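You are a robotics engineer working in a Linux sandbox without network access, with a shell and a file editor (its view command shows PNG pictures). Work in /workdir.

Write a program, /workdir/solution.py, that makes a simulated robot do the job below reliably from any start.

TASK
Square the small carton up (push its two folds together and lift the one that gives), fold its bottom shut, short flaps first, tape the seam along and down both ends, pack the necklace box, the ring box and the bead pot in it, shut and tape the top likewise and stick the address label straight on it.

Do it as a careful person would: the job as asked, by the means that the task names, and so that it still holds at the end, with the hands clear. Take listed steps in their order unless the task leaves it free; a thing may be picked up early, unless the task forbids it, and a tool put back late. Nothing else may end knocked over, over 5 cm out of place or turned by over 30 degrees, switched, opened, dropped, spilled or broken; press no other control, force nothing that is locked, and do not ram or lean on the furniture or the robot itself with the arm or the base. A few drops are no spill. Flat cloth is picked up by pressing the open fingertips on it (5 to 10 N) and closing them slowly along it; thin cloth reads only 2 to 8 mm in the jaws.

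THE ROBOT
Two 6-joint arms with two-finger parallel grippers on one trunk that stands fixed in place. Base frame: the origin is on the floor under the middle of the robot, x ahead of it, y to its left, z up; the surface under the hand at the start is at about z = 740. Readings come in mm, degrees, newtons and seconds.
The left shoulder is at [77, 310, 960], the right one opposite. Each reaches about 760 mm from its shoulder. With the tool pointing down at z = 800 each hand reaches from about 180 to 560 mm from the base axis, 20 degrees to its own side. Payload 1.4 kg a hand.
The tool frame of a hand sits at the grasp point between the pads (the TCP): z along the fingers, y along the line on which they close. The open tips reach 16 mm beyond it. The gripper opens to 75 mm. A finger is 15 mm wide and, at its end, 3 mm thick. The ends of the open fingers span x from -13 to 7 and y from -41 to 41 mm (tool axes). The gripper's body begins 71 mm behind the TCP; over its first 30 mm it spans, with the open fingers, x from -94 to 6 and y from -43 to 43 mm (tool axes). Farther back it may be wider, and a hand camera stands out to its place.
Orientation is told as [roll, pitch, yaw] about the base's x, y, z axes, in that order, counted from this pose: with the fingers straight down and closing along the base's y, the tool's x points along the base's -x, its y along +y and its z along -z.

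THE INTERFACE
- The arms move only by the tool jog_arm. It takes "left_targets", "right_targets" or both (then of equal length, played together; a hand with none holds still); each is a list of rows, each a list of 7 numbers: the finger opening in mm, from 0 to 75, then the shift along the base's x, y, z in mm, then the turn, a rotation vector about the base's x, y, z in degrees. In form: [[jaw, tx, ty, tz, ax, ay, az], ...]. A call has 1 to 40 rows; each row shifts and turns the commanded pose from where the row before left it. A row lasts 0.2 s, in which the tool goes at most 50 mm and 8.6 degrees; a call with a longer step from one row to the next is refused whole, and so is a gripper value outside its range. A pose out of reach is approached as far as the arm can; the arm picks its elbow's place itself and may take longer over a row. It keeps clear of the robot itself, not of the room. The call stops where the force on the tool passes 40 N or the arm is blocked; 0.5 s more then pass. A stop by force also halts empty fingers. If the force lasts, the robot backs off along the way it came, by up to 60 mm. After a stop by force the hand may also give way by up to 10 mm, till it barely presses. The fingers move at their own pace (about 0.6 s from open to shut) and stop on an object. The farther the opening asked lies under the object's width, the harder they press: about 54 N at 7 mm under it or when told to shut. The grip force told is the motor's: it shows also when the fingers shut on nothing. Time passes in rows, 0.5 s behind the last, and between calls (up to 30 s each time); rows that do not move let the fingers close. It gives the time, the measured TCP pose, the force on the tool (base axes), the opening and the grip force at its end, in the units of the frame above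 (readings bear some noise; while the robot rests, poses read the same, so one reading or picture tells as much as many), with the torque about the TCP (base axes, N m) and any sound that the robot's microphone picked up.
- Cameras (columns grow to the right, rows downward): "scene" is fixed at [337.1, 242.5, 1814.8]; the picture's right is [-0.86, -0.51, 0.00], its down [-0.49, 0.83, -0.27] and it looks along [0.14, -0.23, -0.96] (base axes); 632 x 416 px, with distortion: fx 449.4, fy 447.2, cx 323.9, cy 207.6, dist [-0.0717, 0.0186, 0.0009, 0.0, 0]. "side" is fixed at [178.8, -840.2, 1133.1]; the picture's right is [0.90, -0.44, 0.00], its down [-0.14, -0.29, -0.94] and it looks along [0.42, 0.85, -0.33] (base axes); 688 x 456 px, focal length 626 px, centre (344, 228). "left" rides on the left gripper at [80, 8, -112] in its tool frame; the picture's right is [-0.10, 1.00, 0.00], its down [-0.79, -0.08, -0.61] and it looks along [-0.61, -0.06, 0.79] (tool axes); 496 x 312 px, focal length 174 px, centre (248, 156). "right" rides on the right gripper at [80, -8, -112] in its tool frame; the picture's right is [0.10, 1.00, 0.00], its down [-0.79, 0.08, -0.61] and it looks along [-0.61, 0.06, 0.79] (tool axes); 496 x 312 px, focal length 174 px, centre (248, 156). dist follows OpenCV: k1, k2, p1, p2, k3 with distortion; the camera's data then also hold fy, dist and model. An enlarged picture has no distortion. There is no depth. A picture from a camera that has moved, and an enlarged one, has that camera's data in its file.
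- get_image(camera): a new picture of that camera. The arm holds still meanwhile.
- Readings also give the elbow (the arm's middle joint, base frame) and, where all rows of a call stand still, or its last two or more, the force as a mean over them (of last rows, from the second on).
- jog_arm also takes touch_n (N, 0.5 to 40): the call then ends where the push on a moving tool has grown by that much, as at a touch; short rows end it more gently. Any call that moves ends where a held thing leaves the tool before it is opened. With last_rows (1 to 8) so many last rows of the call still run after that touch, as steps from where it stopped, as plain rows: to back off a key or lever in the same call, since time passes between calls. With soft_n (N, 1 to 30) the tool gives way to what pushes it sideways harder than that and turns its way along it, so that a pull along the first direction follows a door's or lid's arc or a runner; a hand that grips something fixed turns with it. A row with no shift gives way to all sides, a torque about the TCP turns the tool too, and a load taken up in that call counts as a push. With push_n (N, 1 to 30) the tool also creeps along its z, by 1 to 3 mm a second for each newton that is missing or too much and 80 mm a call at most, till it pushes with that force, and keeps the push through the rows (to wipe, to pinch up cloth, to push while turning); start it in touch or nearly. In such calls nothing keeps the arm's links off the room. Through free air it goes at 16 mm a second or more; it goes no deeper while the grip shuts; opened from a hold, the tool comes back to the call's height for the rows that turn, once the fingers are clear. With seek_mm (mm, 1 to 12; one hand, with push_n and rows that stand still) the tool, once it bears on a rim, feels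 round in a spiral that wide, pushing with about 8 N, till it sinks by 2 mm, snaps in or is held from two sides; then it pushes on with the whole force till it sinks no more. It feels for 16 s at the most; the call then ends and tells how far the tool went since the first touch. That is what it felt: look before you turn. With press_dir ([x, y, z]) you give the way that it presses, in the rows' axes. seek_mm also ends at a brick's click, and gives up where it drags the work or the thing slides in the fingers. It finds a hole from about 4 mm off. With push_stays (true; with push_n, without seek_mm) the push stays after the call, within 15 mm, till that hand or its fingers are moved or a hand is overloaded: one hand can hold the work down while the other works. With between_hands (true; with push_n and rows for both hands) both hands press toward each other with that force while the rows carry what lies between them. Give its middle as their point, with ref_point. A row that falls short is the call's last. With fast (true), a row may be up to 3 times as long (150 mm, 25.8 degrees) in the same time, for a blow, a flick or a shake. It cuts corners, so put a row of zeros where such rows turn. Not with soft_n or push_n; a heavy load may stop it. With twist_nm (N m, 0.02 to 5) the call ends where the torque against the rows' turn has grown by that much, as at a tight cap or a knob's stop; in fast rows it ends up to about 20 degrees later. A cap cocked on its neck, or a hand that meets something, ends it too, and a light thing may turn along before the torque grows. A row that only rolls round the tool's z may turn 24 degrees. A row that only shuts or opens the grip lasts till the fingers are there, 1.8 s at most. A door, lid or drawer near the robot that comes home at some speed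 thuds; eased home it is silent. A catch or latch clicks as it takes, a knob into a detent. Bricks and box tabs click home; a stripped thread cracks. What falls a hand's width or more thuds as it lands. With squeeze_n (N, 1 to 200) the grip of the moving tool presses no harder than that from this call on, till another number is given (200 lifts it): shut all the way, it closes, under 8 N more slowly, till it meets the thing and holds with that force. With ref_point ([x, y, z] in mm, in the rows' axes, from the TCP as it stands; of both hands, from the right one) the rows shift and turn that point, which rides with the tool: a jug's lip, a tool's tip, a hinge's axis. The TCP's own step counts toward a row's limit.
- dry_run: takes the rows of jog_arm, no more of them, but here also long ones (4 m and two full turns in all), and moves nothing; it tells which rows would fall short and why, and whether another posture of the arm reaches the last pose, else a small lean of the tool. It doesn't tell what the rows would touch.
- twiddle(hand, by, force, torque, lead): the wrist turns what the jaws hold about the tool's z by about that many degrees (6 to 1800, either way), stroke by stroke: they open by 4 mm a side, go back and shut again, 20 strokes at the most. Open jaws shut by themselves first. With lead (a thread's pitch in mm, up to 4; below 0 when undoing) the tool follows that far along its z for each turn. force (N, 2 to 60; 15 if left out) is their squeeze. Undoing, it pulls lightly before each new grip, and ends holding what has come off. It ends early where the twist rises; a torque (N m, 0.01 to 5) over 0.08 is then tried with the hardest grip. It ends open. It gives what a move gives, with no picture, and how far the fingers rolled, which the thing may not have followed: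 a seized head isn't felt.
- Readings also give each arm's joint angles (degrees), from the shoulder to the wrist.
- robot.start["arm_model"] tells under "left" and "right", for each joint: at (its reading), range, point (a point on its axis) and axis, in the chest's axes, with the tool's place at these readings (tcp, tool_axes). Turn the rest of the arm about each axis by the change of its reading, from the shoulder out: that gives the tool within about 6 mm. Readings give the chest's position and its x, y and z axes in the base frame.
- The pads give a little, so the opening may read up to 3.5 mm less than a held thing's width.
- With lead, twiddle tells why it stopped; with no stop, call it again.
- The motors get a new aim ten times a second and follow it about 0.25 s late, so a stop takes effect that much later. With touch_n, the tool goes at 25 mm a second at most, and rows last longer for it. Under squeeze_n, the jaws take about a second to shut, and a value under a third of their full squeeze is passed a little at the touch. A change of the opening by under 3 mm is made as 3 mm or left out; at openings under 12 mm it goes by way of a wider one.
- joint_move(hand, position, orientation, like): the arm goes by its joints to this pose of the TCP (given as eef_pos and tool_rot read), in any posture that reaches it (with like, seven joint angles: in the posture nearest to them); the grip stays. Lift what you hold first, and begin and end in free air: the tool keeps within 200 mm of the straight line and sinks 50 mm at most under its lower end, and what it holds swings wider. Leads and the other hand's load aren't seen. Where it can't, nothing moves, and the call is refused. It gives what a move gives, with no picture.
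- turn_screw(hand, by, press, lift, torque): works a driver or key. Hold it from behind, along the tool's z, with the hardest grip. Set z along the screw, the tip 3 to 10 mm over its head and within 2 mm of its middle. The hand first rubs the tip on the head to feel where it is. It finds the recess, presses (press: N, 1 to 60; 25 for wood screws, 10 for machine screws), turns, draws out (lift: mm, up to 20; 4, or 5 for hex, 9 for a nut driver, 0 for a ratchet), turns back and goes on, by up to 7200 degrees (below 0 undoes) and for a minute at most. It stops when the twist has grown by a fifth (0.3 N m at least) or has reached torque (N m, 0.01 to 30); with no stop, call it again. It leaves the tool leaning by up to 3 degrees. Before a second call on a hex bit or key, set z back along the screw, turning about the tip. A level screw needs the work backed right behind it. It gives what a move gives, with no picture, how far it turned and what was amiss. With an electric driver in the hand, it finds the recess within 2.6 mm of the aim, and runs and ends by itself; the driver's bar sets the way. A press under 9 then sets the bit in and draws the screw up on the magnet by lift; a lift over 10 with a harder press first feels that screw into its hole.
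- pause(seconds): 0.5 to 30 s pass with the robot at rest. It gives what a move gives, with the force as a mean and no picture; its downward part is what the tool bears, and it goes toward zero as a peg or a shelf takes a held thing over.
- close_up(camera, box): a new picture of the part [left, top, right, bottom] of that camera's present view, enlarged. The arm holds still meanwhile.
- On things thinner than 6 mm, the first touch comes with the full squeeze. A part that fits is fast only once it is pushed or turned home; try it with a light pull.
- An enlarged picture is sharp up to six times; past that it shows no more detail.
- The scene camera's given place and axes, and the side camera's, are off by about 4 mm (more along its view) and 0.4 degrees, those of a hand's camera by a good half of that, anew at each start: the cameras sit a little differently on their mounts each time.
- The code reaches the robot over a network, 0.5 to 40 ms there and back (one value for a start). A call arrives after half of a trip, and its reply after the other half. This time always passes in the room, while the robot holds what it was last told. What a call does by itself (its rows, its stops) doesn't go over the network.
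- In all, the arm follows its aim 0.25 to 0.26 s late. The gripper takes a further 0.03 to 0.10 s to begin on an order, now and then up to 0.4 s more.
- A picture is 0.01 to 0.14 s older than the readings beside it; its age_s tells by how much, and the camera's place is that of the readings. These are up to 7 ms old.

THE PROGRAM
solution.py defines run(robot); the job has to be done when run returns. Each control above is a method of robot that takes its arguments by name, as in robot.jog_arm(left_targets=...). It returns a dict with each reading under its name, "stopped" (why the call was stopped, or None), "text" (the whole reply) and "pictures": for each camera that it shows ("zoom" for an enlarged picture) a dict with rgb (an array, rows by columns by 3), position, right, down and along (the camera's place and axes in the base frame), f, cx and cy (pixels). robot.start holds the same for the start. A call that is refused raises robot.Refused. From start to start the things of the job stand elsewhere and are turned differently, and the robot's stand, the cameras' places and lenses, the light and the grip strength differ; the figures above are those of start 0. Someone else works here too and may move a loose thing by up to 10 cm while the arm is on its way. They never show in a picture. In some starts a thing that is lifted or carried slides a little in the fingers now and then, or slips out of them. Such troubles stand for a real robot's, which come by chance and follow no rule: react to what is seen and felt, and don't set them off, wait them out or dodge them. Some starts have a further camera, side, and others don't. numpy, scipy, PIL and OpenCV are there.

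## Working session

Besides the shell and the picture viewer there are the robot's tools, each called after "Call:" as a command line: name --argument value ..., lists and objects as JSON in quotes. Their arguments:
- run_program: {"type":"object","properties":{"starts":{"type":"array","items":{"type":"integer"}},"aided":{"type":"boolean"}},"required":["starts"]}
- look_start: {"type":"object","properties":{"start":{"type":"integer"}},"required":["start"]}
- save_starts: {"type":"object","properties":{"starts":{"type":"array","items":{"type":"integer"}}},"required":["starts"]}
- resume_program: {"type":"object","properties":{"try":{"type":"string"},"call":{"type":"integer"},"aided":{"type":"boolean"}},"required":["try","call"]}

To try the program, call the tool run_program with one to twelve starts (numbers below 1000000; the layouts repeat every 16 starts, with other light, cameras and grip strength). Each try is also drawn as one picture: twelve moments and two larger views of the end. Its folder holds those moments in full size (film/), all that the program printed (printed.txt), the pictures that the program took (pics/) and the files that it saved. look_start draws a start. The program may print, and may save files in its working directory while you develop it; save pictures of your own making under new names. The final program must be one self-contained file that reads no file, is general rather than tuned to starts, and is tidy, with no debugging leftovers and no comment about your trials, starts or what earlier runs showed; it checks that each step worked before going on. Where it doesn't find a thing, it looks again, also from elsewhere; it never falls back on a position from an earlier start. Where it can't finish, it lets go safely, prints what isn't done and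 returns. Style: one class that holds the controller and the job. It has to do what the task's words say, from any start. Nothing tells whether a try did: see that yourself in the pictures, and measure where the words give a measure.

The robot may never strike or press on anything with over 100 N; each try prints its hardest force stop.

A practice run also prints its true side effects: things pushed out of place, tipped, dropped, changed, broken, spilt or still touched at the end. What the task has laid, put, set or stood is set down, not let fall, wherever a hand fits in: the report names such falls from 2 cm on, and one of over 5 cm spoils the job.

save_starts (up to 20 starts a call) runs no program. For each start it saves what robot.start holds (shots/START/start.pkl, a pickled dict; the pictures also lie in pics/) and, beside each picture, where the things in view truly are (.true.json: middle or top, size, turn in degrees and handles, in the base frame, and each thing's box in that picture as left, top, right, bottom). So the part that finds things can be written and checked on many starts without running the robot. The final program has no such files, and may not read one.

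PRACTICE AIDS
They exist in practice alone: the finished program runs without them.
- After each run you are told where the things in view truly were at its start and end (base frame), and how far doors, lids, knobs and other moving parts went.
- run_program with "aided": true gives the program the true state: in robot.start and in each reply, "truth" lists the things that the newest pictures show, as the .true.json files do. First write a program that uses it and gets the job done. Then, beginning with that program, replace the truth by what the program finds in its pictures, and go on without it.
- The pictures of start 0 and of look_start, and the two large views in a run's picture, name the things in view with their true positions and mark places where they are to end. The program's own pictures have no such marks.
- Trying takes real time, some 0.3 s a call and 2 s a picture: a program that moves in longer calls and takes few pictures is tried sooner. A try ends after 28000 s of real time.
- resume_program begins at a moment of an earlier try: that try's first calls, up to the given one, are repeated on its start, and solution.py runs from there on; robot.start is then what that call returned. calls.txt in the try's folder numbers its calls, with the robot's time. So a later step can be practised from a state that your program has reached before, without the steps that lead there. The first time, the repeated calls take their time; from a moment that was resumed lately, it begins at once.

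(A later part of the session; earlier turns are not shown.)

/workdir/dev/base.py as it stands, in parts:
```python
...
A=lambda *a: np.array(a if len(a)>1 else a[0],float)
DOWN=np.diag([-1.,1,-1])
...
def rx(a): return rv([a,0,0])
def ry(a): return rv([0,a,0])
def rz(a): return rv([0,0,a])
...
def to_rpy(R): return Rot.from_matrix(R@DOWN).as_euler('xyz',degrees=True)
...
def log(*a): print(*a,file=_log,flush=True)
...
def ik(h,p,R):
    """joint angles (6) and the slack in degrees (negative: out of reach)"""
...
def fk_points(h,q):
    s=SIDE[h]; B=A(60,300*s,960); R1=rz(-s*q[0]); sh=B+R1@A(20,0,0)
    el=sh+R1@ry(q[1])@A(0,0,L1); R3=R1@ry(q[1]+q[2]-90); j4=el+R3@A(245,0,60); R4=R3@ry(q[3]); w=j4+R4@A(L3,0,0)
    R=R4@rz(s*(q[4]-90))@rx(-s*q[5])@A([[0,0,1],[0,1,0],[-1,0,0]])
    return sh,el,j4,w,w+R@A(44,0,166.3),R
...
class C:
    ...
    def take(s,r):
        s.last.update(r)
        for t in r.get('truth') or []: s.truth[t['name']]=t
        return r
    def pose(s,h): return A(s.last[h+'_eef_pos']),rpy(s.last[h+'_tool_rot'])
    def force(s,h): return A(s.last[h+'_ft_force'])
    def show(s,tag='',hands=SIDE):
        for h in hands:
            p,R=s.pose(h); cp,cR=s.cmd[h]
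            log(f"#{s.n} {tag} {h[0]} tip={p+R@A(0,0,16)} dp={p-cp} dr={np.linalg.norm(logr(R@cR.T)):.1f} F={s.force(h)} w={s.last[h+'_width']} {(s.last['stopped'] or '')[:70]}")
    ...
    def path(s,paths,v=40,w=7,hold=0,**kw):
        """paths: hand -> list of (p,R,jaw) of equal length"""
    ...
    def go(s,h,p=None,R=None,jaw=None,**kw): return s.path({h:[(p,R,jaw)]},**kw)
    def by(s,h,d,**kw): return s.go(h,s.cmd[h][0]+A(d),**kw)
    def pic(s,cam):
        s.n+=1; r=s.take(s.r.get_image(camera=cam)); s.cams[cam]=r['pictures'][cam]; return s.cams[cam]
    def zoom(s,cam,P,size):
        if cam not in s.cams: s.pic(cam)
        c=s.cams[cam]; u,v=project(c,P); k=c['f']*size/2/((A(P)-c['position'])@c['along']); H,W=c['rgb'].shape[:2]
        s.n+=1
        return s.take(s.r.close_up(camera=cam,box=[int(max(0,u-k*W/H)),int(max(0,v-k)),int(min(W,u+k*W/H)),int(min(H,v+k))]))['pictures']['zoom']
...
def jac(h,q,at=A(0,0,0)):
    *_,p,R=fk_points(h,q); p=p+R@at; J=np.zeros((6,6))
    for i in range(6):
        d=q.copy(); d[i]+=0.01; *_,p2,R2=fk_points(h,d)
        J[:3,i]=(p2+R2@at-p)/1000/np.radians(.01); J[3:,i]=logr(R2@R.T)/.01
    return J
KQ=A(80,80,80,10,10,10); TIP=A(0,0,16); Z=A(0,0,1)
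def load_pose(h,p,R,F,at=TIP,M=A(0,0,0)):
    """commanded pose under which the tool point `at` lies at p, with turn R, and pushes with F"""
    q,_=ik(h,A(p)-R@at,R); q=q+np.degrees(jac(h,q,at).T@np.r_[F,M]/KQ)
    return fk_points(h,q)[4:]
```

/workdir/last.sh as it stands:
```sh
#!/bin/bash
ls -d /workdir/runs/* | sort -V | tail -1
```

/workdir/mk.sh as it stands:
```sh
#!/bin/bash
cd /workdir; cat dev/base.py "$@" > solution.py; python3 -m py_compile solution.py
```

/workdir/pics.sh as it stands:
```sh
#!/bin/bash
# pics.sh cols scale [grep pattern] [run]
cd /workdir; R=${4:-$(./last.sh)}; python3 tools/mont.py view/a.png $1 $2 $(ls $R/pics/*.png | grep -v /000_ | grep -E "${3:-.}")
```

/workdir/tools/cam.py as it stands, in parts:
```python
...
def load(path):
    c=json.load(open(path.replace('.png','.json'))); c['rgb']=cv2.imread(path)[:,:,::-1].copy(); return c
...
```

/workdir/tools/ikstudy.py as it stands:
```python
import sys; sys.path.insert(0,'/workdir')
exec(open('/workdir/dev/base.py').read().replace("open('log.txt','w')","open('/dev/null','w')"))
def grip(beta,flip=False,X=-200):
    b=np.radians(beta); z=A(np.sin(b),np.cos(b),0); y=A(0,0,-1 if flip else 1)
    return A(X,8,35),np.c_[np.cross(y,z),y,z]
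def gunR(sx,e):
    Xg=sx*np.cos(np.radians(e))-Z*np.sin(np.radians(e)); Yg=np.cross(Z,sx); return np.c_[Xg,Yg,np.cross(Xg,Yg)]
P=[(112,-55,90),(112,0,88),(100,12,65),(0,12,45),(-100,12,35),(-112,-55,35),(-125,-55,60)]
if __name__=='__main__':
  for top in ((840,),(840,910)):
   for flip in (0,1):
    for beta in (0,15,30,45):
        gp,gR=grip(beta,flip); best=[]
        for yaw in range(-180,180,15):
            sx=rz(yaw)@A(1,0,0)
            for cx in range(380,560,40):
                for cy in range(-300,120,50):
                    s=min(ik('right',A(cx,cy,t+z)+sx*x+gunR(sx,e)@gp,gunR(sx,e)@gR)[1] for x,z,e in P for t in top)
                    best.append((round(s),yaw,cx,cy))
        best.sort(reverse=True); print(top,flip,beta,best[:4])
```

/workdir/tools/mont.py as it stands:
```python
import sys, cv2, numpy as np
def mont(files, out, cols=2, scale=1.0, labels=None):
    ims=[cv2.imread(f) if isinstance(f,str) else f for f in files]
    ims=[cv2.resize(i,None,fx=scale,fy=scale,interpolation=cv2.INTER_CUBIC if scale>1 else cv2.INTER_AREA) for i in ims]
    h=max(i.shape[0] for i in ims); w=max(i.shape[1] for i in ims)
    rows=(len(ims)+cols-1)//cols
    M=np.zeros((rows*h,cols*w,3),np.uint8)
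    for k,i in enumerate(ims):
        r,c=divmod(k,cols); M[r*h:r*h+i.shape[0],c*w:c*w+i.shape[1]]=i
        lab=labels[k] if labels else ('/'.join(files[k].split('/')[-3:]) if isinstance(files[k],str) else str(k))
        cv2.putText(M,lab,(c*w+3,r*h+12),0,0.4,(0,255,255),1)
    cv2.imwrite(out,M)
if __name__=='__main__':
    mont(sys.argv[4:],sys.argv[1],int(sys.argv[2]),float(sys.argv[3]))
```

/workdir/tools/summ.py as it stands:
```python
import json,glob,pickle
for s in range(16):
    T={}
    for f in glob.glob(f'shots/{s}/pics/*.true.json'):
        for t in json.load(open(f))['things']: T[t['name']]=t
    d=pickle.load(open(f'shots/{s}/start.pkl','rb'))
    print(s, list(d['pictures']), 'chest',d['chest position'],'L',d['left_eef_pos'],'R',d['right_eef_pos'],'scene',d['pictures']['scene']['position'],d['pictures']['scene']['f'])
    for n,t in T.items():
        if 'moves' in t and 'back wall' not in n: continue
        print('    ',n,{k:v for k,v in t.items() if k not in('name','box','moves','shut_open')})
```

```bash
cd /workdir && cat > tools/ik2.py <<'E'
exec(open('/workdir/tools/ikstudy.py').read().split("if __name__")[0])
import glob
G={}
for s in range(16):
    for f in glob.glob(f'/workdir/shots/{s}/pics/*.true.json'):
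        T=json.load(open(f)); T=T if isinstance(T,list) else T['things']
        for t in T:
            if 'gun' in t['name']: G[s]=t
print(G[list(G)[0]]); print({s:t['centre'][:2] for s,t in G.items()})
def gunrest(c,yaw):
    Xg=rz(yaw)@A(1,0,0); Zg=rz(yaw)@A(0,1,0); R=np.c_[Xg,-Z,Zg]; return A(c)+142*Xg-52*Zg,R
for flip,beta,yaw in [(0,20,5),(1,0,5),(1,15,5),(1,30,5),(1,-15,5),(1,15,25),(1,15,45),(1,30,45),(1,15,65),(1,30,65),(1,30,85)]:
    gp,gR=grip(beta,flip,-190); out=[]
    for s,t in G.items():
        o,R=gunrest(t['centre'],yaw); out.append(round(min(ik('right',o+R@gp+Z*h,R@gR)[1] for h in (0,70))))
    print(flip,beta,yaw,out)
E
python3 tools/ik2.py; python3 tools/summ.py | cut -c1-220
```

```text
{'name': 'red tape gun', 'centre': [499.0, -513.0, 769.0], 'size': [307.0, 125.0, 58.0], 'yaw': 5.0, 'tilt': 0, 'foot_top_z': [740.0, 798.0], 'handles': [[407.0, -538.0, 769.0]]}
{4: [499.0, -513.0], 9: [448.0, -613.0], 11: [499.0, -563.0], 15: [499.0, -463.0]}
0 20 5 [48, 35, 34, 54]
1 0 5 [-23, -8, -17, -29]
1 15 5 [-20, -5, -15, -26]
1 30 5 [-19, -3, -14, -25]
1 -15 5 [-27, -14, -22, -33]
1 15 25 [3, 17, 8, -2]
1 15 45 [24, 3, 7, 20]
1 30 45 [26, -3, 6, 24]
1 15 65 [-3, -21, -18, 15]
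1 30 65 [-8, -33, -27, 10]
1 30 85 [-38, -58, -55, -21]
0 ['scene', 'right', 'left', 'side'] chest [0.2, -0.0, 960.1] L [272.0, 445.8, 980.8] R [368.6, -210.6, 954.7] scene [ 337.1  242.5 1814.8] 449.4
     small carton {'centre': [552.0, -164.0, 742.0], 'size': [200.0, 101.0, 4.0], 'yaw': -96.0, 'tilt': 0, 'foot_top_z': [740.0, 743.0]}
     necklace box {'centre': [378.0, 56.0, 753.0], 'size': [140.0, 44.0, 26.0], 'yaw': 81.0, 'tilt': 0, 'foot_top_z': [740.0, 766.0]}
     small carton inside {'top': [508.0, -159.0, 813.0], 'size': [188.0, 128.0], 'yaw': -96.0}
     ring box {'centre': [292.0, 49.0, 758.0], 'size': [50.0, 50.0, 36.0], 'yaw': 53.0, 'tilt': 0, 'foot_top_z': [740.0, 776.0]}
     bead pot {'centre': [315.0, 266.0, 767.0], 'size': [48.0, 48.0, 55.0], 'yaw': 86.0, 'tilt': 0, 'foot_top_z': [740.0, 795.0]}
     address label {'centre': [554.0, 98.0, 815.0], 'size': [60.0, 90.0, 0.0], 'yaw': -69.0, 'tilt': 0, 'foot_top_z': [814.0, 816.0]}
     small carton back wall {'centre': [537.0, -303.0, 751.0], 'axis': [-0.99, 0.11, 0.0], 'pivot': [526.0, -403.0, 749.0], 'now': 178.0}
1 ['scene', 'right', 'left', 'side'] chest [-0.1, 0.1, 960.1] L [287.3, 419.3, 952.9] R [341.3, -199.2, 955.5] scene [ 322.5  331.2 1837.2] 496.6
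     small carton {'centre': [483.0, -184.0, 742.0], 'size': [200.0, 101.0, 4.0], 'yaw': -76.0, 'tilt': 0, 'foot_top_z': [740.0, 743.0]}
     necklace box {'centre': [617.0, 108.0, 753.0], 'size': [140.0, 44.0, 26.0], 'yaw': 135.0, 'tilt': 0, 'foot_top_z': [740.0, 766.0]}
     small carton inside {'top': [440.0, -195.0, 813.0], 'size': [188.0, 128.0], 'yaw': -76.0}
     ring box {'centre': [410.0, -26.0, 758.0], 'size': [50.0, 50.0, 36.0], 'yaw': -113.0, 'tilt': 0, 'foot_top_z': [740.0, 776.0]}
     bead pot {'centre': [414.0, 57.0, 767.0], 'size': [48.0, 48.0, 55.0], 'yaw': -9.0, 'tilt': 0, 'foot_top_z': [740.0, 795.0]}
     address label {'centre': [680.0, -91.0, 815.0], 'size': [60.0, 90.0, 0.0], 'yaw': -58.0, 'tilt': 0, 'foot_top_z': [814.0, 816.0]}
     small carton back wall {'centre': [517.0, -319.0, 751.0], 'axis': [-0.97, -0.24, 0.0], 'pivot': [542.0, -416.0, 749.0], 'now': 178.0}
     label feeder {'centre': [712.0, -71.0, 777.0], 'size': [120.0, 118.0, 75.0], 'yaw': -58.0, 'tilt': 0, 'foot_top_z': [740.0, 815.0]}
2 ['scene', 'right', 'left', 'side'] chest [0.1, -0.0, 960.1] L [257.4, 465.8, 1009.0] R [310.7, -122.1, 955.6] scene [ 731.9   62.2 1885.5] 479.2
     small carton {'centre': [438.0, -122.0, 742.0], 'size': [200.0, 101.0, 4.0], 'yaw': -90.0, 'tilt': 0, 'foot_top_z': [740.0, 743.0]}
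     necklace box {'centre': [497.0, 101.0, 753.0], 'size': [140.0, 44.0, 26.0], 'yaw': 110.0, 'tilt': 0, 'foot_top_z': [740.0, 766.0]}
     small carton inside {'top': [394.0, -122.0, 813.0], 'size': [188.0, 128.0], 'yaw': -90.0}
     ring box {'centre': [560.0, 265.0, 758.0], 'size': [50.0, 50.0, 36.0], 'yaw': 19.0, 'tilt': 0, 'foot_top_z': [740.0, 776.0]}
     bead pot {'centre': [370.0, 194.0, 767.0], 'size': [48.0, 48.0, 55.0], 'yaw': -110.0, 'tilt': 0, 'foot_top_z': [740.0, 795.0]}
     address label {'centre': [660.0, 131.0, 815.0], 'size': [60.0, 90.0, 0.0], 'yaw': -120.0, 'tilt': 0, 'foot_top_z': [814.0, 816.0]}
     small carton back wall {'centre': [437.0, -262.0, 751.0], 'axis': [-1.0, 0.01, 0.0], 'pivot': [436.0, -362.0, 749.0], 'now': 178.0}
3 ['scene', 'right', 'left', 'side'] chest [0.1, 0.0, 960.1] L [283.8, 429.1, 994.5] R [281.3, -178.9, 1027.6] scene [ 367.1  205.  1839.9] 468.0
     small carton {'centre': [449.0, -176.0, 742.0], 'size': [200.0, 101.0, 4.0], 'yaw': 13.0, 'tilt': 0, 'foot_top_z': [740.0, 743.0]}
     necklace box {'centre': [453.0, 86.0, 753.0], 'size': [140.0, 44.0, 26.0], 'yaw': -86.0, 'tilt': 0, 'foot_top_z': [740.0, 766.0]}
     small carton inside {'top': [459.0, -220.0, 813.0], 'size': [188.0, 128.0], 'yaw': 13.0}
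     ring box {'centre': [375.0, 43.0, 758.0], 'size': [50.0, 50.0, 36.0], 'yaw': -52.0, 'tilt': 0, 'foot_top_z': [740.0, 776.0]}
     bead pot {'centre': [376.0, 126.0, 767.0], 'size': [48.0, 48.0, 55.0], 'yaw': 144.0, 'tilt': 0, 'foot_top_z': [740.0, 795.0]}
     address label {'centre': [629.0, 96.0, 815.0], 'size': [60.0, 90.0, 0.0], 'yaw': -112.0, 'tilt': 0, 'foot_top_z': [814.0, 816.0]}
     small carton back wall {'centre': [585.0, -145.0, 751.0], 'axis': [0.22, -0.97, 0.0], 'pivot': [683.0, -122.0, 749.0], 'now': 178.0}
4 ['scene', 'right', 'left', 'side'] chest [-0.1, -0.0, 959.9] L [298.4, 406.7, 981.2] R [334.7, -293.2, 1000.4] scene [ 188.9   95.8 1767.5] 393.0
     small carton {'centre': [475.0, -249.0, 742.0], 'size': [200.0, 101.0, 4.0], 'yaw': 0.0, 'tilt': 0, 'foot_top_z': [740.0, 743.0]}
     necklace box {'centre': [431.0, 43.0, 753.0], 'size': [140.0, 44.0, 26.0], 'yaw': 179.0, 'tilt': 0, 'foot_top_z': [740.0, 766.0]}
     small carton inside {'top': [475.0, -293.0, 813.0], 'size': [188.0, 128.0], 'yaw': 0.0}
     ring box {'centre': [463.0, -61.0, 758.0], 'size': [50.0, 50.0, 36.0], 'yaw': 178.0, 'tilt': 0, 'foot_top_z': [740.0, 776.0]}
     bead pot {'centre': [521.0, 140.0, 767.0], 'size': [48.0, 48.0, 55.0], 'yaw': 166.0, 'tilt': 0, 'foot_top_z': [740.0, 795.0]}
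     address label {'centre': [617.0, 81.0, 815.0], 'size': [60.0, 90.0, 0.0], 'yaw': -78.0, 'tilt': 0, 'foot_top_z': [814.0, 816.0]}
     red tape gun {'centre': [499.0, -513.0, 769.0], 'size': [307.0, 125.0, 58.0], 'yaw': 5.0, 'tilt': 0, 'foot_top_z': [740.0, 798.0], 'handles': [[407.0, -538.0, 769.0]]}
     small carton back wall {'centre': [615.0, -249.0, 751.0], 'axis': [0.0, -1.0, 0.0], 'pivot': [715.0, -249.0, 749.0], 'now': 178.0}
5 ['scene', 'right', 'left', 'side'] chest [-0.0, 0.1, 959.9] L [372.5, 297.0, 955.1] R [261.8, -81.0, 1011.5] scene [ 156.   304.4 1766.9] 437.1
     small carton {'centre': [419.0, -54.0, 742.0], 'size': [200.0, 101.0, 4.0], 'yaw': -90.0, 'tilt': 0, 'foot_top_z': [740.0, 743.0]}
     necklace box {'centre': [346.0, 379.0, 753.0], 'size': [140.0, 44.0, 26.0], 'yaw': -2.0, 'tilt': 0, 'foot_top_z': [740.0, 766.0]}
     small carton inside {'top': [374.0, -54.0, 813.0], 'size': [188.0, 128.0], 'yaw': -90.0}
     ring box {'centre': [310.0, 113.0, 758.0], 'size': [50.0, 50.0, 36.0], 'yaw': -62.0, 'tilt': 0, 'foot_top_z': [740.0, 776.0]}
     bead pot {'centre': [350.0, 215.0, 767.0], 'size': [48.0, 48.0, 55.0], 'yaw': -30.0, 'tilt': 0, 'foot_top_z': [740.0, 795.0]}
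     address label {'centre': [458.0, 208.0, 815.0], 'size': [60.0, 90.0, 0.0], 'yaw': -103.0, 'tilt': 0, 'foot_top_z': [814.0, 816.0]}
     label feeder {'centre': [495.0, 199.0, 777.0], 'size': [120.0, 118.0, 75.0], 'yaw': -103.0, 'tilt': 0, 'foot_top_z': [740.0, 815.0]}
     small carton back wall {'centre': [419.0, -194.0, 751.0], 'axis': [-1.0, 0.0, 0.0], 'pivot': [420.0, -294.0, 749.0], 'now': 178.0}
6 ['scene', 'right', 'left', 'side'] chest [-0.0, -0.0, 960.2] L [306.2, 133.1, 984.9] R [310.6, -122.0, 1004.5] scene [ 163.1  217.3 1777.6] 404.2
     small carton {'centre': [381.0, -57.0, 742.0], 'size': [200.0, 101.0, 4.0], 'yaw': -58.0, 'tilt': 0, 'foot_top_z': [740.0, 743.0]}
     necklace box {'centre': [415.0, 233.0, 753.0], 'size': [140.0, 44.0, 26.0], 'yaw': 32.0, 'tilt': 0, 'foot_top_z': [740.0, 766.0]}
     small carton inside {'top': [343.0, -80.0, 813.0], 'size': [188.0, 128.0], 'yaw': -58.0}
     ring box {'centre': [595.0, 11.0, 758.0], 'size': [50.0, 50.0, 36.0], 'yaw': -173.0, 'tilt': 0, 'foot_top_z': [740.0, 776.0]}
     bead pot {'centre': [393.0, 112.0, 767.0], 'size': [48.0, 48.0, 55.0], 'yaw': 92.0, 'tilt': 0, 'foot_top_z': [740.0, 795.0]}
     address label {'centre': [535.0, 241.0, 815.0], 'size': [60.0, 90.0, 0.0], 'yaw': -88.0, 'tilt': 0, 'foot_top_z': [814.0, 816.0]}
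     small carton back wall {'centre': [454.0, -176.0, 751.0], 'axis': [-0.85, -0.52, 0.0], 'pivot': [506.0, -261.0, 749.0], 'now': 178.0}
7 ['scene', 'right', 'left', 'side'] chest [0.0, -0.0, 960.1] L [344.6, 196.5, 955.0] R [266.1, -72.1, 1010.0] scene [ 314.4    7.3 1768.8] 407.5
     small carton {'centre': [447.0, -38.0, 742.0], 'size': [200.0, 101.0, 4.0], 'yaw': 1.0, 'tilt': 0, 'foot_top_z': [740.0, 743.0]}
     necklace box {'centre': [479.0, 248.0, 753.0], 'size': [140.0, 44.0, 26.0], 'yaw': 75.0, 'tilt': 0, 'foot_top_z': [740.0, 766.0]}
     small carton inside {'top': [447.0, -83.0, 813.0], 'size': [188.0, 128.0], 'yaw': 1.0}
     ring box {'centre': [379.0, 146.0, 758.0], 'size': [50.0, 50.0, 36.0], 'yaw': -175.0, 'tilt': 0, 'foot_top_z': [740.0, 776.0]}
     bead pot {'centre': [358.0, 219.0, 767.0], 'size': [48.0, 48.0, 55.0], 'yaw': -178.0, 'tilt': 0, 'foot_top_z': [740.0, 795.0]}
     address label {'centre': [604.0, 238.0, 815.0], 'size': [60.0, 90.0, 0.0], 'yaw': -122.0, 'tilt': 0, 'foot_top_z': [814.0, 816.0]}
     label feeder {'centre': [636.0, 217.0, 777.0], 'size': [120.0, 118.0, 75.0], 'yaw': -122.0, 'tilt': 0, 'foot_top_z': [740.0, 815.0]}
     small carton back wall {'centre': [586.0, -36.0, 751.0], 'axis': [0.02, -1.0, 0.0], 'pivot': [686.0, -34.0, 749.0], 'now': 178.0}
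8 ['scene', 'right', 'left', 'side'] chest [-0.1, 0.1, 959.9] L [282.8, 428.7, 1002.1] R [289.7, -165.8, 1009.1] scene [ 327.1  238.2 1852.4] 425.8
     necklace box {'centre': [443.0, 192.0, 753.0], 'size': [140.0, 44.0, 26.0], 'yaw': -17.0, 'tilt': 0, 'foot_top_z': [740.0, 766.0]}
     small carton inside {'top': [430.0, -180.0, 813.0], 'size': [188.0, 128.0], 'yaw': -90.0}
     ring box {'centre': [603.0, -40.0, 758.0], 'size': [50.0, 50.0, 36.0], 'yaw': 40.0, 'tilt': 0, 'foot_top_z': [740.0, 776.0]}
     bead pot {'centre': [419.0, 3.0, 767.0], 'size': [48.0, 48.0, 55.0], 'yaw': -1.0, 'tilt': 0, 'foot_top_z': [740.0, 795.0]}
     address label {'centre': [588.0, 80.0, 815.0], 'size': [60.0, 90.0, 0.0], 'yaw': -90.0, 'tilt': 0, 'foot_top_z': [814.0, 816.0]}
     small carton back wall {'centre': [475.0, -320.0, 751.0], 'axis': [-1.0, 0.0, 0.0], 'pivot': [475.0, -420.0, 749.0], 'now': 178.0}
9 ['scene', 'right', 'left', 'side'] chest [0.0, 0.0, 960.0] L [302.7, 390.7, 988.5] R [301.0, -256.1, 955.5] scene [ 590.8   62.3 1835.5] 518.5
     small carton {'centre': [432.0, -261.0, 742.0], 'size': [200.0, 101.0, 4.0], 'yaw': -61.0, 'tilt': 0, 'foot_top_z': [740.0, 743.0]}
     necklace box {'centre': [372.0, 102.0, 753.0], 'size': [140.0, 44.0, 26.0], 'yaw': 171.0, 'tilt': 0, 'foot_top_z': [740.0, 766.0]}
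     small carton inside {'top': [393.0, -283.0, 813.0], 'size': [188.0, 128.0], 'yaw': -61.0}
     ring box {'centre': [407.0, -34.0, 758.0], 'size': [50.0, 50.0, 36.0], 'yaw': -20.0, 'tilt': 0, 'foot_top_z': [740.0, 776.0]}
     bead pot {'centre': [523.0, -90.0, 767.0], 'size': [48.0, 48.0, 55.0], 'yaw': 96.0, 'tilt': 0, 'foot_top_z': [740.0, 795.0]}
     address label {'centre': [583.0, 46.0, 815.0], 'size': [60.0, 90.0, 0.0], 'yaw': -111.0, 'tilt': 0, 'foot_top_z': [814.0, 816.0]}
     small carton back wall {'centre': [500.0, -383.0, 751.0], 'axis': [-0.87, -0.49, 0.0], 'pivot': [548.0, -471.0, 749.0], 'now': 178.0}
     red tape gun {'centre': [448.0, -613.0, 769.0], 'size': [307.0, 125.0, 58.0], 'yaw': 5.0, 'tilt': 0, 'foot_top_z': [740.0, 798.0], 'handles': [[357.0, -638.0, 769.0]]}
10 ['scene', 'right', 'left', 'side'] chest [0.1, -0.1, 959.9] L [313.1, 116.7, 955.6] R [340.6, -198.1, 955.2] scene [ 821.3  284.4 2074.5] 527.0
     small carton {'centre': [475.0, -180.0, 742.0], 'size': [200.0, 101.0, 4.0], 'yaw': -90.0, 'tilt': 0, 'foot_top_z': [740.0, 743.0]}
     necklace box {'centre': [601.0, -38.0, 753.0], 'size': [140.0, 44.0, 26.0], 'yaw': 9.0, 'tilt': 0, 'foot_top_z': [740.0, 766.0]}
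     small carton inside {'top': [430.0, -180.0, 813.0], 'size': [188.0, 128.0], 'yaw': -90.0}
     ring box {'centre': [441.0, 187.0, 758.0], 'size': [50.0, 50.0, 36.0], 'yaw': -140.0, 'tilt': 0, 'foot_top_z': [740.0, 776.0]}
     bead pot {'centre': [342.0, 143.0, 767.0], 'size': [48.0, 48.0, 55.0], 'yaw': -43.0, 'tilt': 0, 'foot_top_z': [740.0, 795.0]}
     address label {'centre': [588.0, 80.0, 815.0], 'size': [60.0, 90.0, 0.0], 'yaw': -90.0, 'tilt': 0, 'foot_top_z': [814.0, 816.0]}
     small carton back wall {'centre': [475.0, -320.0, 751.0], 'axis': [-1.0, 0.0, 0.0], 'pivot': [475.0, -420.0, 749.0], 'now': 178.0}
11 ['scene', 'right', 'left', 'side'] chest [0.1, 0.0, 960.1] L [302.4, 398.2, 953.7] R [293.7, -264.6, 976.1] scene [ 670.8   96.7 1827. ] 467.7
     necklace box {'centre': [412.0, 84.0, 753.0], 'size': [140.0, 44.0, 26.0], 'yaw': 177.0, 'tilt': 0, 'foot_top_z': [740.0, 766.0]}
     small carton inside {'top': [379.0, -292.0, 813.0], 'size': [188.0, 128.0], 'yaw': -63.0}
     ring box {'centre': [364.0, -50.0, 758.0], 'size': [50.0, 50.0, 36.0], 'yaw': 149.0, 'tilt': 0, 'foot_top_z': [740.0, 776.0]}
     bead pot {'centre': [404.0, 210.0, 767.0], 'size': [48.0, 48.0, 55.0], 'yaw': 14.0, 'tilt': 0, 'foot_top_z': [740.0, 795.0]}
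     address label {'centre': [556.0, 36.0, 815.0], 'size': [60.0, 90.0, 0.0], 'yaw': -127.0, 'tilt': 0, 'foot_top_z': [814.0, 816.0]}
     small carton back wall {'centre': [482.0, -396.0, 751.0], 'axis': [-0.89, -0.45, 0.0], 'pivot': [527.0, -486.0, 749.0], 'now': 178.0}
     red tape gun {'centre': [499.0, -563.0, 769.0], 'size': [307.0, 125.0, 58.0], 'yaw': 5.0, 'tilt': 0, 'foot_top_z': [740.0, 798.0], 'handles': [[407.0, -588.0, 769.0]]}
12 ['scene', 'right', 'left', 'side'] chest [-0.1, 0.2, 960.1] L [291.0, 564.3, 956.0] R [258.7, -86.2, 1011.1] scene [ 199.5  311.8 1805.9] 427.7
     small carton {'centre': [436.0, -63.0, 742.0], 'size': [200.0, 101.0, 4.0], 'yaw': -106.0, 'tilt': 0, 'foot_top_z': [740.0, 743.0]}
     necklace box {'centre': [336.0, 152.0, 753.0], 'size': [140.0, 44.0, 26.0], 'yaw': 171.0, 'tilt': 0, 'foot_top_z': [740.0, 766.0]}
     small carton inside {'top': [393.0, -50.0, 813.0], 'size': [188.0, 128.0], 'yaw': -106.0}
     ring box {'centre': [367.0, 334.0, 758.0], 'size': [50.0, 50.0, 36.0], 'yaw': 117.0, 'tilt': 0, 'foot_top_z': [740.0, 776.0]}
     bead pot {'centre': [475.0, 218.0, 767.0], 'size': [48.0, 48.0, 55.0], 'yaw': -163.0, 'tilt': 0, 'foot_top_z': [740.0, 795.0]}
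     address label {'centre': [570.0, 131.0, 815.0], 'size': [60.0, 90.0, 0.0], 'yaw': -81.0, 'tilt': 0, 'foot_top_z': [814.0, 816.0]}
     small carton back wall {'centre': [396.0, -197.0, 751.0], 'axis': [-0.96, 0.28, 0.0], 'pivot': [368.0, -293.0, 749.0], 'now': 178.0}
13 ['scene', 'right', 'left', 'side'] chest [-0.0, -0.0, 959.9] L [286.5, 421.0, 984.9] R [291.8, -162.3, 1020.3] scene [ 344.7  365.6 1755.1] 527.0
     small carton {'centre': [435.0, -177.0, 742.0], 'size': [200.0, 101.0, 4.0], 'yaw': -27.0, 'tilt': 0, 'foot_top_z': [740.0, 743.0]}
     necklace box {'centre': [490.0, 86.0, 753.0], 'size': [140.0, 44.0, 26.0], 'yaw': 107.0, 'tilt': 0, 'foot_top_z': [740.0, 766.0]}
     small carton inside {'top': [415.0, -216.0, 813.0], 'size': [188.0, 128.0], 'yaw': -27.0}
     ring box {'centre': [362.0, 19.0, 758.0], 'size': [50.0, 50.0, 36.0], 'yaw': -77.0, 'tilt': 0, 'foot_top_z': [740.0, 776.0]}
     bead pot {'centre': [619.0, -24.0, 767.0], 'size': [48.0, 48.0, 55.0], 'yaw': -32.0, 'tilt': 0, 'foot_top_z': [740.0, 795.0]}
     address label {'centre': [622.0, 99.0, 815.0], 'size': [60.0, 90.0, 0.0], 'yaw': -78.0, 'tilt': 0, 'foot_top_z': [814.0, 816.0]}
     small carton back wall {'centre': [559.0, -241.0, 751.0], 'axis': [-0.46, -0.89, 0.0], 'pivot': [648.0, -287.0, 749.0], 'now': 178.0}
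14 ['scene', 'right', 'left', 'side'] chest [0.2, -0.1, 960.1] L [324.3, 86.4, 955.3] R [280.6, -181.3, 1019.9] scene [ 713.3   25.4 1778.9] 527.0
     small carton {'centre': [424.0, -192.0, 742.0], 'size': [200.0, 101.0, 4.0], 'yaw': -79.0, 'tilt': 0, 'foot_top_z': [740.0, 743.0]}
     necklace box {'centre': [420.0, 10.0, 753.0], 'size': [140.0, 44.0, 26.0], 'yaw': -94.0, 'tilt': 0, 'foot_top_z': [740.0, 766.0]}
     small carton inside {'top': [380.0, -200.0, 813.0], 'size': [188.0, 128.0], 'yaw': -79.0}
     ring box {'centre': [277.0, -38.0, 758.0], 'size': [50.0, 50.0, 36.0], 'yaw': -146.0, 'tilt': 0, 'foot_top_z': [740.0, 776.0]}
     bead pot {'centre': [398.0, 134.0, 767.0], 'size': [48.0, 48.0, 55.0], 'yaw': 72.0, 'tilt': 0, 'foot_top_z': [740.0, 795.0]}
     address label {'centre': [538.0, 30.0, 815.0], 'size': [60.0, 90.0, 0.0], 'yaw': -90.0, 'tilt': 0, 'foot_top_z': [814.0, 816.0]}
     label feeder {'centre': [576.0, 30.0, 777.0], 'size': [120.0, 118.0, 75.0], 'yaw': -90.0, 'tilt': 0, 'foot_top_z': [740.0, 815.0]}
     small carton back wall {'centre': [450.0, -329.0, 751.0], 'axis': [-0.98, -0.19, 0.0], 'pivot': [469.0, -428.0, 749.0], 'now': 178.0}
15 ['scene', 'right', 'left', 'side'] chest [-0.1, 0.1, 960.1] L [263.2, 458.0, 1012.3] R [315.9, -112.1, 955.7] scene [ 352.7  210.2 1801.7] 527.0
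     small carton {'centre': [413.0, -93.0, 742.0], 'size': [200.0, 101.0, 4.0], 'yaw': -92.0, 'tilt': 0, 'foot_top_z': [740.0, 743.0]}
     necklace box {'centre': [471.0, 102.0, 753.0], 'size': [140.0, 44.0, 26.0], 'yaw': -90.0, 'tilt': 0, 'foot_top_z': [740.0, 766.0]}
     small carton inside {'top': [369.0, -91.0, 813.0], 'size': [188.0, 128.0], 'yaw': -92.0}
     ring box {'centre': [585.0, 39.0, 758.0], 'size': [50.0, 50.0, 36.0], 'yaw': 108.0, 'tilt': 0, 'foot_top_z': [740.0, 776.0]}
     bead pot {'centre': [316.0, 65.0, 767.0], 'size': [48.0, 48.0, 55.0], 'yaw': 53.0, 'tilt': 0, 'foot_top_z': [740.0, 795.0]}
     address label {'centre': [586.0, 186.0, 815.0], 'size': [60.0, 90.0, 0.0], 'yaw': -79.0, 'tilt': 0, 'foot_top_z': [814.0, 816.0]}
     small carton back wall {'centre': [409.0, -232.0, 751.0], 'axis': [-1.0, 0.03, 0.0], 'pivot': [405.0, -332.0, 749.0], 'now': 178.0}
     red tape gun {'centre': [499.0, -463.0, 769.0], 'size': [307.0, 125.0, 58.0], 'yaw': 5.0, 'tilt': 0, 'foot_top_z': [740.0, 798.0], 'handles': [[407.0, -488.0, 769.0]]}
```

```bash
cd /workdir && cat > dev/gun.py <<'E'
def grip(beta,flip=False,X=-200,Y=8):
    b=np.radians(beta); z=A(np.sin(b),np.cos(b),0); y=A(0,0,-1 if flip else 1)
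    return A(X,Y,35),np.c_[np.cross(y,z),y,z]
def gunR(sx,e):
    Xg=sx*np.cos(np.radians(e))-Z*np.sin(np.radians(e)); Yg=np.cross(Z,sx); return np.c_[Xg,Yg,np.cross(Xg,Yg)]
def gunrest(t):
    Xg=rz(t['yaw'])@A(1,0,0); Zg=rz(t['yaw'])@A(0,1,0); return A(t['centre'])+142*Xg-52*Zg,np.c_[Xg,-Z,Zg]
def take_gun(c,beta=15):
    h='right'; c.go(h,A(380,-450,900),ry(-20)@DOWN,50); c.pic('right'); t=c.truth['red tape gun']; o,R=gunrest(t)
    gp,gR=grip(10,0,-195); p=o+R@gp
    c.go(h,p+Z*70,R@gR); c.go(h,p-Z*2,v=20); c.go(h,jaw=0,hold=4); c.show('grip',[h])
    c.go(h,p+Z*25,v=10,hold=3); c.show('lift',[h]); c.go(h,p+Z*25,rz(35)@R@gR); c.go(h,p,v=8); c.go(h,jaw=55,hold=3); c.by(h,Z*80)
    c.pic('right'); t=c.truth['red tape gun']; log(t); o,R=gunrest(t)
    gp,gR=grip(beta,1,-190); p=o+R@gp
    R0=c.cmd[h][1]; c.path({h:[(p+Z*80,rz(-60)@R0,None),(p+Z*80,rz(-120)@R0,None),(p+Z*80,R@gR,None)]},w=8)
    c.go(h,p-Z*3,v=20); c.go(h,jaw=0,hold=4); c.show('grip2',[h]); c.pic('right'); t=c.truth['red tape gun']; log(t)
    o,R=gunrest(t); p,Rt=c.pose(h); gp,gR=R.T@(p-o),R.T@Rt; log('gp',gp,gR.round(3).tolist())
    c.by(h,Z*100,v=20,hold=3); c.show('up',[h]); log(c.last['right_moment'])
    return gp,gR
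E
cat > dev/e7.py <<'E'
def run(robot):
    c=C(robot); h='right'; t=c.truth['small carton']; gp,gR=take_gun(c); c.pic('side')
    sx=A(0,-1,0); o=A(t['centre']); o[2]=750
    def gun(p,e,**kw): R=gunR(sx,e); return c.go(h,p+R@gp,R@gR,**kw)
    c.go('left',o+A(0,60,100),ry(-15)@rx(-25)@DOWN,0); c.go('left',*load_pose('left',o+A(0,70,-2),ry(-15)@rx(-25)@DOWN,-10*Z),v=15)
    R=gunR(sx,45); s=o+sx*200
    p1,R1=s+Z*120+R@gp,R@gR; p0,R0=c.cmd[h]
    c.go(h,p0+Z*100); c.joint=robot.joint_move(hand=h,position=list(p1),orientation=list(to_rpy(R1))); c.take(c.joint); c.cmd[h]=(p1,R1); log(c.joint['text'][-300:]); c.show('over')
    c.pic('side'); c.pic('scene'); c.pic('right'); c.pic('left'); log(c.truth['red tape gun'])
E
./mk.sh dev/gun.py dev/e7.py
```

```text
(no output)
```

Call:
run_program --starts '[15]' --aided true

```text
start 15: the program crashed; ended at 32 s after 21 calls; force stops 0; side effects: order carton left is still touched; order gun is still touched; picture: runs/015_start15/film.png
truly, at the start (base frame, mm): small carton middle [413.0, -93.0, 742.0], turned -92.0 degrees; necklace box middle [471.0, 102.0, 753.0], turned -90.0 degrees; small carton inside top [369.0, -91.0, 813.0], turned -92.0 degrees; ring box middle [585.0, 39.0, 758.0], turned 108.0 degrees; bead pot middle [316.0, 65.0, 767.0], turned 53.0 degrees; address label middle [586.0, 186.0, 815.0], turned -79.0 degrees; small carton left bottom flap middle [332.0, -60.0, 748.0], turned to 0.0 degrees (shut 90.0, open 0.0); small carton front bottom flap middle [327.0, -90.0, 742.0], turned to 0.0 degrees (shut 90.0, open 0.0); small carton back bottom flap middle [322.0, -229.0, 751.0], turned to 0.0 degrees (shut 90.0, open 0.0); small carton left wall middle [414.0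, -62.0, 748.0], turned to 2.0 degrees (shut 90.0, open 0.0); small carton back wall middle [409.0, -232.0, 751.0], turned to 178.0 degrees (shut 90.0, open 0.0); small carton left top flap middle [497.0, -65.0, 748.0], turned to 0.0 degrees (shut 90.0, open 0.0); small carton front top flap middle [500.0, -96.0, 742.0], turned to 0.0 degrees (shut 90.0, open 0.0); small carton back top flap middle [495.0, -235.0, 751.0], turned to 0.0 degrees (shut 90.0, open 0.0); red tape gun middle [499.0, -463.0, 769.0], turned 5.0 degrees
truly, at the end (base frame, mm): small carton middle [414.0, -93.0, 742.0], turned -92.0 degrees; necklace box middle [471.0, 102.0, 753.0], turned -90.0 degrees; small carton inside top [369.0, -91.0, 813.0], turned -92.0 degrees; ring box middle [585.0, 39.0, 758.0], turned 108.0 degrees; bead pot middle [316.0, 65.0, 767.0], turned 53.0 degrees; address label middle [586.0, 186.0, 815.0], turned -79.0 degrees; small carton left wall middle [415.0, -63.0, 748.0], turned to 2.0 degrees (shut 90.0, open 0.0); red tape gun middle [465.0, -439.0, 944.0], turned 37.0 degrees; small carton left bottom flap middle [332.0, -60.0, 748.0], turned to 0.0 degrees (shut 90.0, open 0.0); small carton front bottom flap middle [327.0, -90.0, 742.0], turned to 0.0 degrees (shut 90.0, open 0.0); small carton left top flap middle [497.0, -65.0, 748.0], turned to 0.0 degrees (shut 90.0, open 0.0); small carton front top flap middle [500.0, -96.0, 742.0], turned to -0.0 degrees (shut 90.0, open 0.0); small carton back wall middle [409.0, -233.0, 751.0], turned to 178.0 degrees (shut 90.0, open 0.0); small carton back bottom flap middle [322.0, -230.0, 751.0], turned to 0.0 degrees (shut 90.0, open 0.0); small carton back top flap middle [495.0, -236.0, 751.0], turned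 to 0.0 degrees (shut 90.0, open 0.0); label feeder middle [624.0, 194.0, 777.0], turned -79.0 degrees
truly, parts that move: small carton left bottom flap turns from 90 (shut) to 0 (open) degrees: 0 at the start, 0 to 0 on the way, 0 at the end; small carton front bottom flap turns from 90 (shut) to 0 (open) degrees: 0 at the start, 0 to 0 on the way, 0 at the end; small carton back bottom flap turns from 90 (shut) to 0 (open) degrees: 0 at the start, 0 to 0 on the way, 0 at the end; small carton left wall turns from 90 (shut) to 0 (open) degrees: 2 at the start, 2 to 2.1 on the way, 2 at the end; small carton back wall turns from 90 (shut) to 0 (open) degrees: 178 at the start, 178 to 178 on the way, 178 at the end; small carton left top flap turns from 90 (shut) to 0 (open) degrees: 0 at the start, 0 to 0 on the way, 0 at the end; small carton front top flap turns from 90 (shut) to 0 (open) degrees: 0 at the start, 0 to 0 on the way, -0 at the end; small carton back top flap turns from 90 (shut) to 0 (open) degrees: 0 at the start, 0 to 0 on the way, 0 at the end
Traceback (most recent call last):
  File "solution.py", line 145, in run
    c.go(h,p0+Z*100); c.joint=robot.joint_move(hand=h,position=list(p1),orientation=list(to_rpy(R1))); c.take(c.joint); c.cmd[h]=(p1,R1); log(c.joint['text'][-300:]); c.show('over')
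                              ~~~~~~~~~~~~~~~~^^^^^^^^^^^^^^^^^^^^^^^^^^^^^^^^^^^^^^^^^^^^^^^^^^^^^^^
Refused: it found no way there; nothing moved
```

```bash
cd /workdir && cat $(./last.sh)/log.txt | cut -c1-250; ./pics.sh 3 0.9
```

```text
#5 grip r tip=[ 449.5 -483.1  749.8] dp=[-0.9  1.3  6.6] dr=0.4 F=[0.1 0.6 3.4] w=22.0 
#6 lift r tip=[ 446.  -481.7  757.1] dp=[ -4.1   2.6 -13.1] dr=1.4 F=[ 0.4 -1.2 -3.8] w=21.8 
{'name': 'red tape gun', 'centre': [476.0, -438.0, 769.0], 'size': [307.0, 125.0, 58.0], 'yaw': 38.0, 'tilt': 0, 'foot_top_z': [740.0, 798.0], 'handles': [[413.0, -509.0, 769.0]]}
#14 grip2 r tip=[ 454.9 -478.6  743.4] dp=[ 2.9 -0.3  0.8] dr=0.9 F=[-1.8  0.5  0.5] w=21.8 
{'name': 'red tape gun', 'centre': [478.0, -439.0, 770.0], 'size': [307.0, 125.0, 58.0], 'yaw': 38.0, 'tilt': 2, 'foot_top_z': [739.0, 802.0], 'handles': [[415.0, -510.0, 769.0]]}
gp [-188.9   11.2   35.1] [[0.964, 0.012, 0.266], [-0.266, -0.008, 0.964], [0.013, -1.0, -0.005]]
#16 up r tip=[ 438.2 -476.9  823. ] dp=[-12.7   1.6 -19.4] dr=3.5 F=[-0.6 -0.1 -5.3] w=21.8 
[-0.22, 0.15, -0.02]
```

View /workdir/view/a.png

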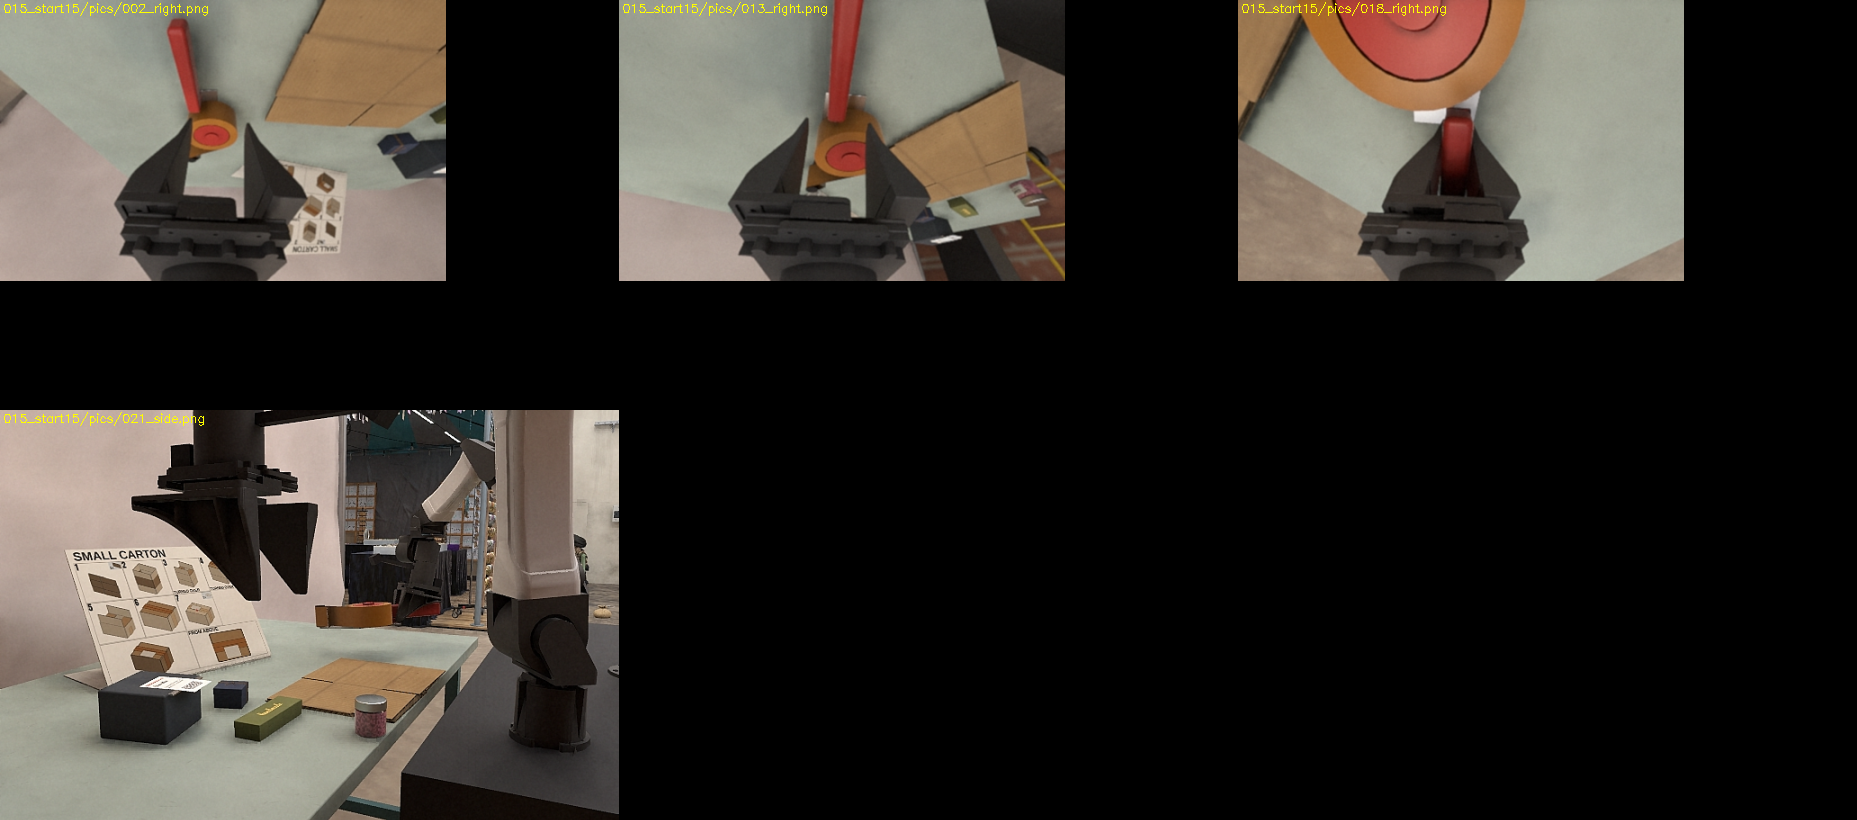

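```bash
cd /workdir && cat >> dev/base.py <<'E'
def swing(s,h,p,R,jaw=None,**kw):
    q0=ik(h,*s.cmd[h])[0]; q1,sl=ik(h,A(p),R); n=int(np.abs(q1-q0).max()/6)+1
    return s.path({h:[(*fk_points(h,q0+(q1-q0)*k/n)[4:],jaw) for k in range(1,n+1)]},v=48,w=8.4,**kw)
C.swing=swing
def loaded(h,p,R,loads):
    q,_=ik(h,A(p),R); d=sum(jac(h,q,at)[:3].T@F for F,at in loads)
    return fk_points(h,q+np.degrees(d/KQ))[4:]
E
cat >> dev/gun.py <<'E'
class Gun:
    def __init__(s,c,gp,gR): s.c,s.gp,s.gR=c,gp,gR
    def tool(s,p,R,F=0*Z):
        at=lambda X:s.gR.T@(A(X)-s.gp)
        return loaded('right',p+R@s.gp,R@s.gR,[(4.5*Z,at([-130,0,45])),(A(F),at([0,0,0]))])
    def now(s):
        p,R=s.c.pose('right'); Rg=R@s.gR.T; return p-Rg@s.gp,Rg
    def go(s,ways,tag='',**kw):
        r=s.c.path({'right':[(*s.tool(p,R,F),0) for p,R,F in ways]},**kw); p,R=s.now()
        log(f"#{s.c.n} {tag} roller={p} want={ways[-1][0]} e={np.degrees(np.arcsin(-R[2,0])):.1f} Y={R[:,1].round(2).tolist()} F={s.c.force('right')-A(0,0,-4.5)} FL={s.c.force('left')}"); return r
E
cat > dev/e7.py <<'E'
def run(robot):
    c=C(robot); h='right'; t=c.truth['small carton']; g=Gun(c,*take_gun(c))
    sx=A(0,-1,0); o=A(t['centre']); o[2]=750
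    c.go('left',o+A(0,60,100),ry(-15)@rx(-25)@DOWN,0); c.go('left',*load_pose('left',o+A(0,70,-2),ry(-15)@rx(-25)@DOWN,-10*Z),v=15)
    R=gunR(sx,45); s=o+sx*200+Z*12
    c.by(h,Z*100); c.swing(h,*g.tool(s+Z*120,R)); g.go([(s+Z*30,R,0*Z)],'over'); c.zoom('side',s,200); log(c.truth['red tape gun'])
    g.go([(s,R,-Z*3)],'press',v=8,hold=3); c.zoom('side',s,150)
    for k in range(1,5):
        g.go([(s-sx*25*k,R,-Z*3)],'pull',v=8); c.zoom('side',s-sx*50,150)
    s=s-sx*100
    g.go([(s+Z*30,R,0*Z)],'lift',v=8); c.zoom('side',s,150)
    c.pic('scene'); c.pic('left')
E
./mk.sh dev/gun.py dev/e7.py
```

```text
(no output)
```

Call:
run_program --starts '[15]' --aided true

```text
start 15: the program ran to its end; ended at 50 s after 36 calls; force stops 0; side effects: order carton left is still touched; order gun is still touched; picture: runs/016_start15/film.png
truly, at the start (base frame, mm): small carton middle [413.0, -93.0, 742.0], turned -92.0 degrees; necklace box middle [471.0, 102.0, 753.0], turned -90.0 degrees; small carton inside top [369.0, -91.0, 813.0], turned -92.0 degrees; ring box middle [585.0, 39.0, 758.0], turned 108.0 degrees; bead pot middle [316.0, 65.0, 767.0], turned 53.0 degrees; address label middle [586.0, 186.0, 815.0], turned -79.0 degrees; small carton left bottom flap middle [332.0, -60.0, 748.0], turned to 0.0 degrees (shut 90.0, open 0.0); small carton front bottom flap middle [327.0, -90.0, 742.0], turned to 0.0 degrees (shut 90.0, open 0.0); small carton back bottom flap middle [322.0, -229.0, 751.0], turned to 0.0 degrees (shut 90.0, open 0.0); small carton left wall middle [414.0, -62.0, 748.0], turned to 2.0 degrees (shut 90.0, open 0.0); small carton back wall middle [409.0, -232.0, 751.0], turned to 178.0 degrees (shut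 90.0, open 0.0); small carton left top flap middle [497.0, -65.0, 748.0], turned to 0.0 degrees (shut 90.0, open 0.0); small carton front top flap middle [500.0, -96.0, 742.0], turned to 0.0 degrees (shut 90.0, open 0.0); small carton back top flap middle [495.0, -235.0, 751.0], turned to 0.0 degrees (shut 90.0, open 0.0); red tape gun middle [499.0, -463.0, 769.0], turned 5.0 degrees
truly, at the end (base frame, mm): small carton middle [414.0, -93.0, 742.0], turned -92.0 degrees; necklace box middle [471.0, 102.0, 753.0], turned -90.0 degrees; small carton inside top [369.0, -92.0, 813.0], turned -92.0 degrees; ring box middle [585.0, 39.0, 758.0], turned 108.0 degrees; bead pot middle [316.0, 65.0, 767.0], turned 53.0 degrees; address label middle [586.0, 186.0, 815.0], turned -79.0 degrees; small carton left wall middle [415.0, -63.0, 748.0], turned to 2.0 degrees (shut 90.0, open 0.0); red tape gun middle [425.0, -131.0, 922.0], turned -90.0 degrees; small carton left bottom flap middle [333.0, -60.0, 748.0], turned to 0.0 degrees (shut 90.0, open 0.0); small carton front bottom flap middle [328.0, -90.0, 742.0], turned to 0.0 degrees (shut 90.0, open 0.0); small carton left top flap middle [497.0, -66.0, 748.0], turned to 0.0 degrees (shut 90.0, open 0.0); small carton front top flap middle [500.0, -97.0, 742.0], turned to 0.0 degrees (shut 90.0, open 0.0); small carton back wall middle [409.0, -233.0, 751.0], turned to 178.0 degrees (shut 90.0, open 0.0); small carton back bottom flap middle [323.0, -230.0, 751.0], turned to 0.0 degrees (shut 90.0, open 0.0); small carton back top flap middle [495.0, -236.0, 751.0], turned to 0.0 degrees (shut 90.0, open 0.0); label feeder middle [624.0, 194.0, 777.0], turned -79.0 degrees
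truly, parts that move: small carton left bottom flap turns from 90 (shut) to 0 (open) degrees: 0 at the start, 0 to 0 on the way, 0 at the end; small carton front bottom flap turns from 90 (shut) to 0 (open) degrees: 0 at the start, 0 to 0 on the way, 0 at the end; small carton back bottom flap turns from 90 (shut) to 0 (open) degrees: 0 at the start, 0 to 0 on the way, 0 at the end; small carton left wall turns from 90 (shut) to 0 (open) degrees: 2 at the start, 2 to 2.1 on the way, 2 at the end; small carton back wall turns from 90 (shut) to 0 (open) degrees: 178 at the start, 178 to 178 on the way, 178 at the end; small carton left top flap turns from 90 (shut) to 0 (open) degrees: 0 at the start, 0 to 0 on the way, 0 at the end; small carton front top flap turns from 90 (shut) to 0 (open) degrees: 0 at the start, 0 to 0 on the way, 0 at the end; small carton back top flap turns from 90 (shut) to 0 (open) degrees: 0 at the start, 0 to 0 on the way, 0 at the end
```

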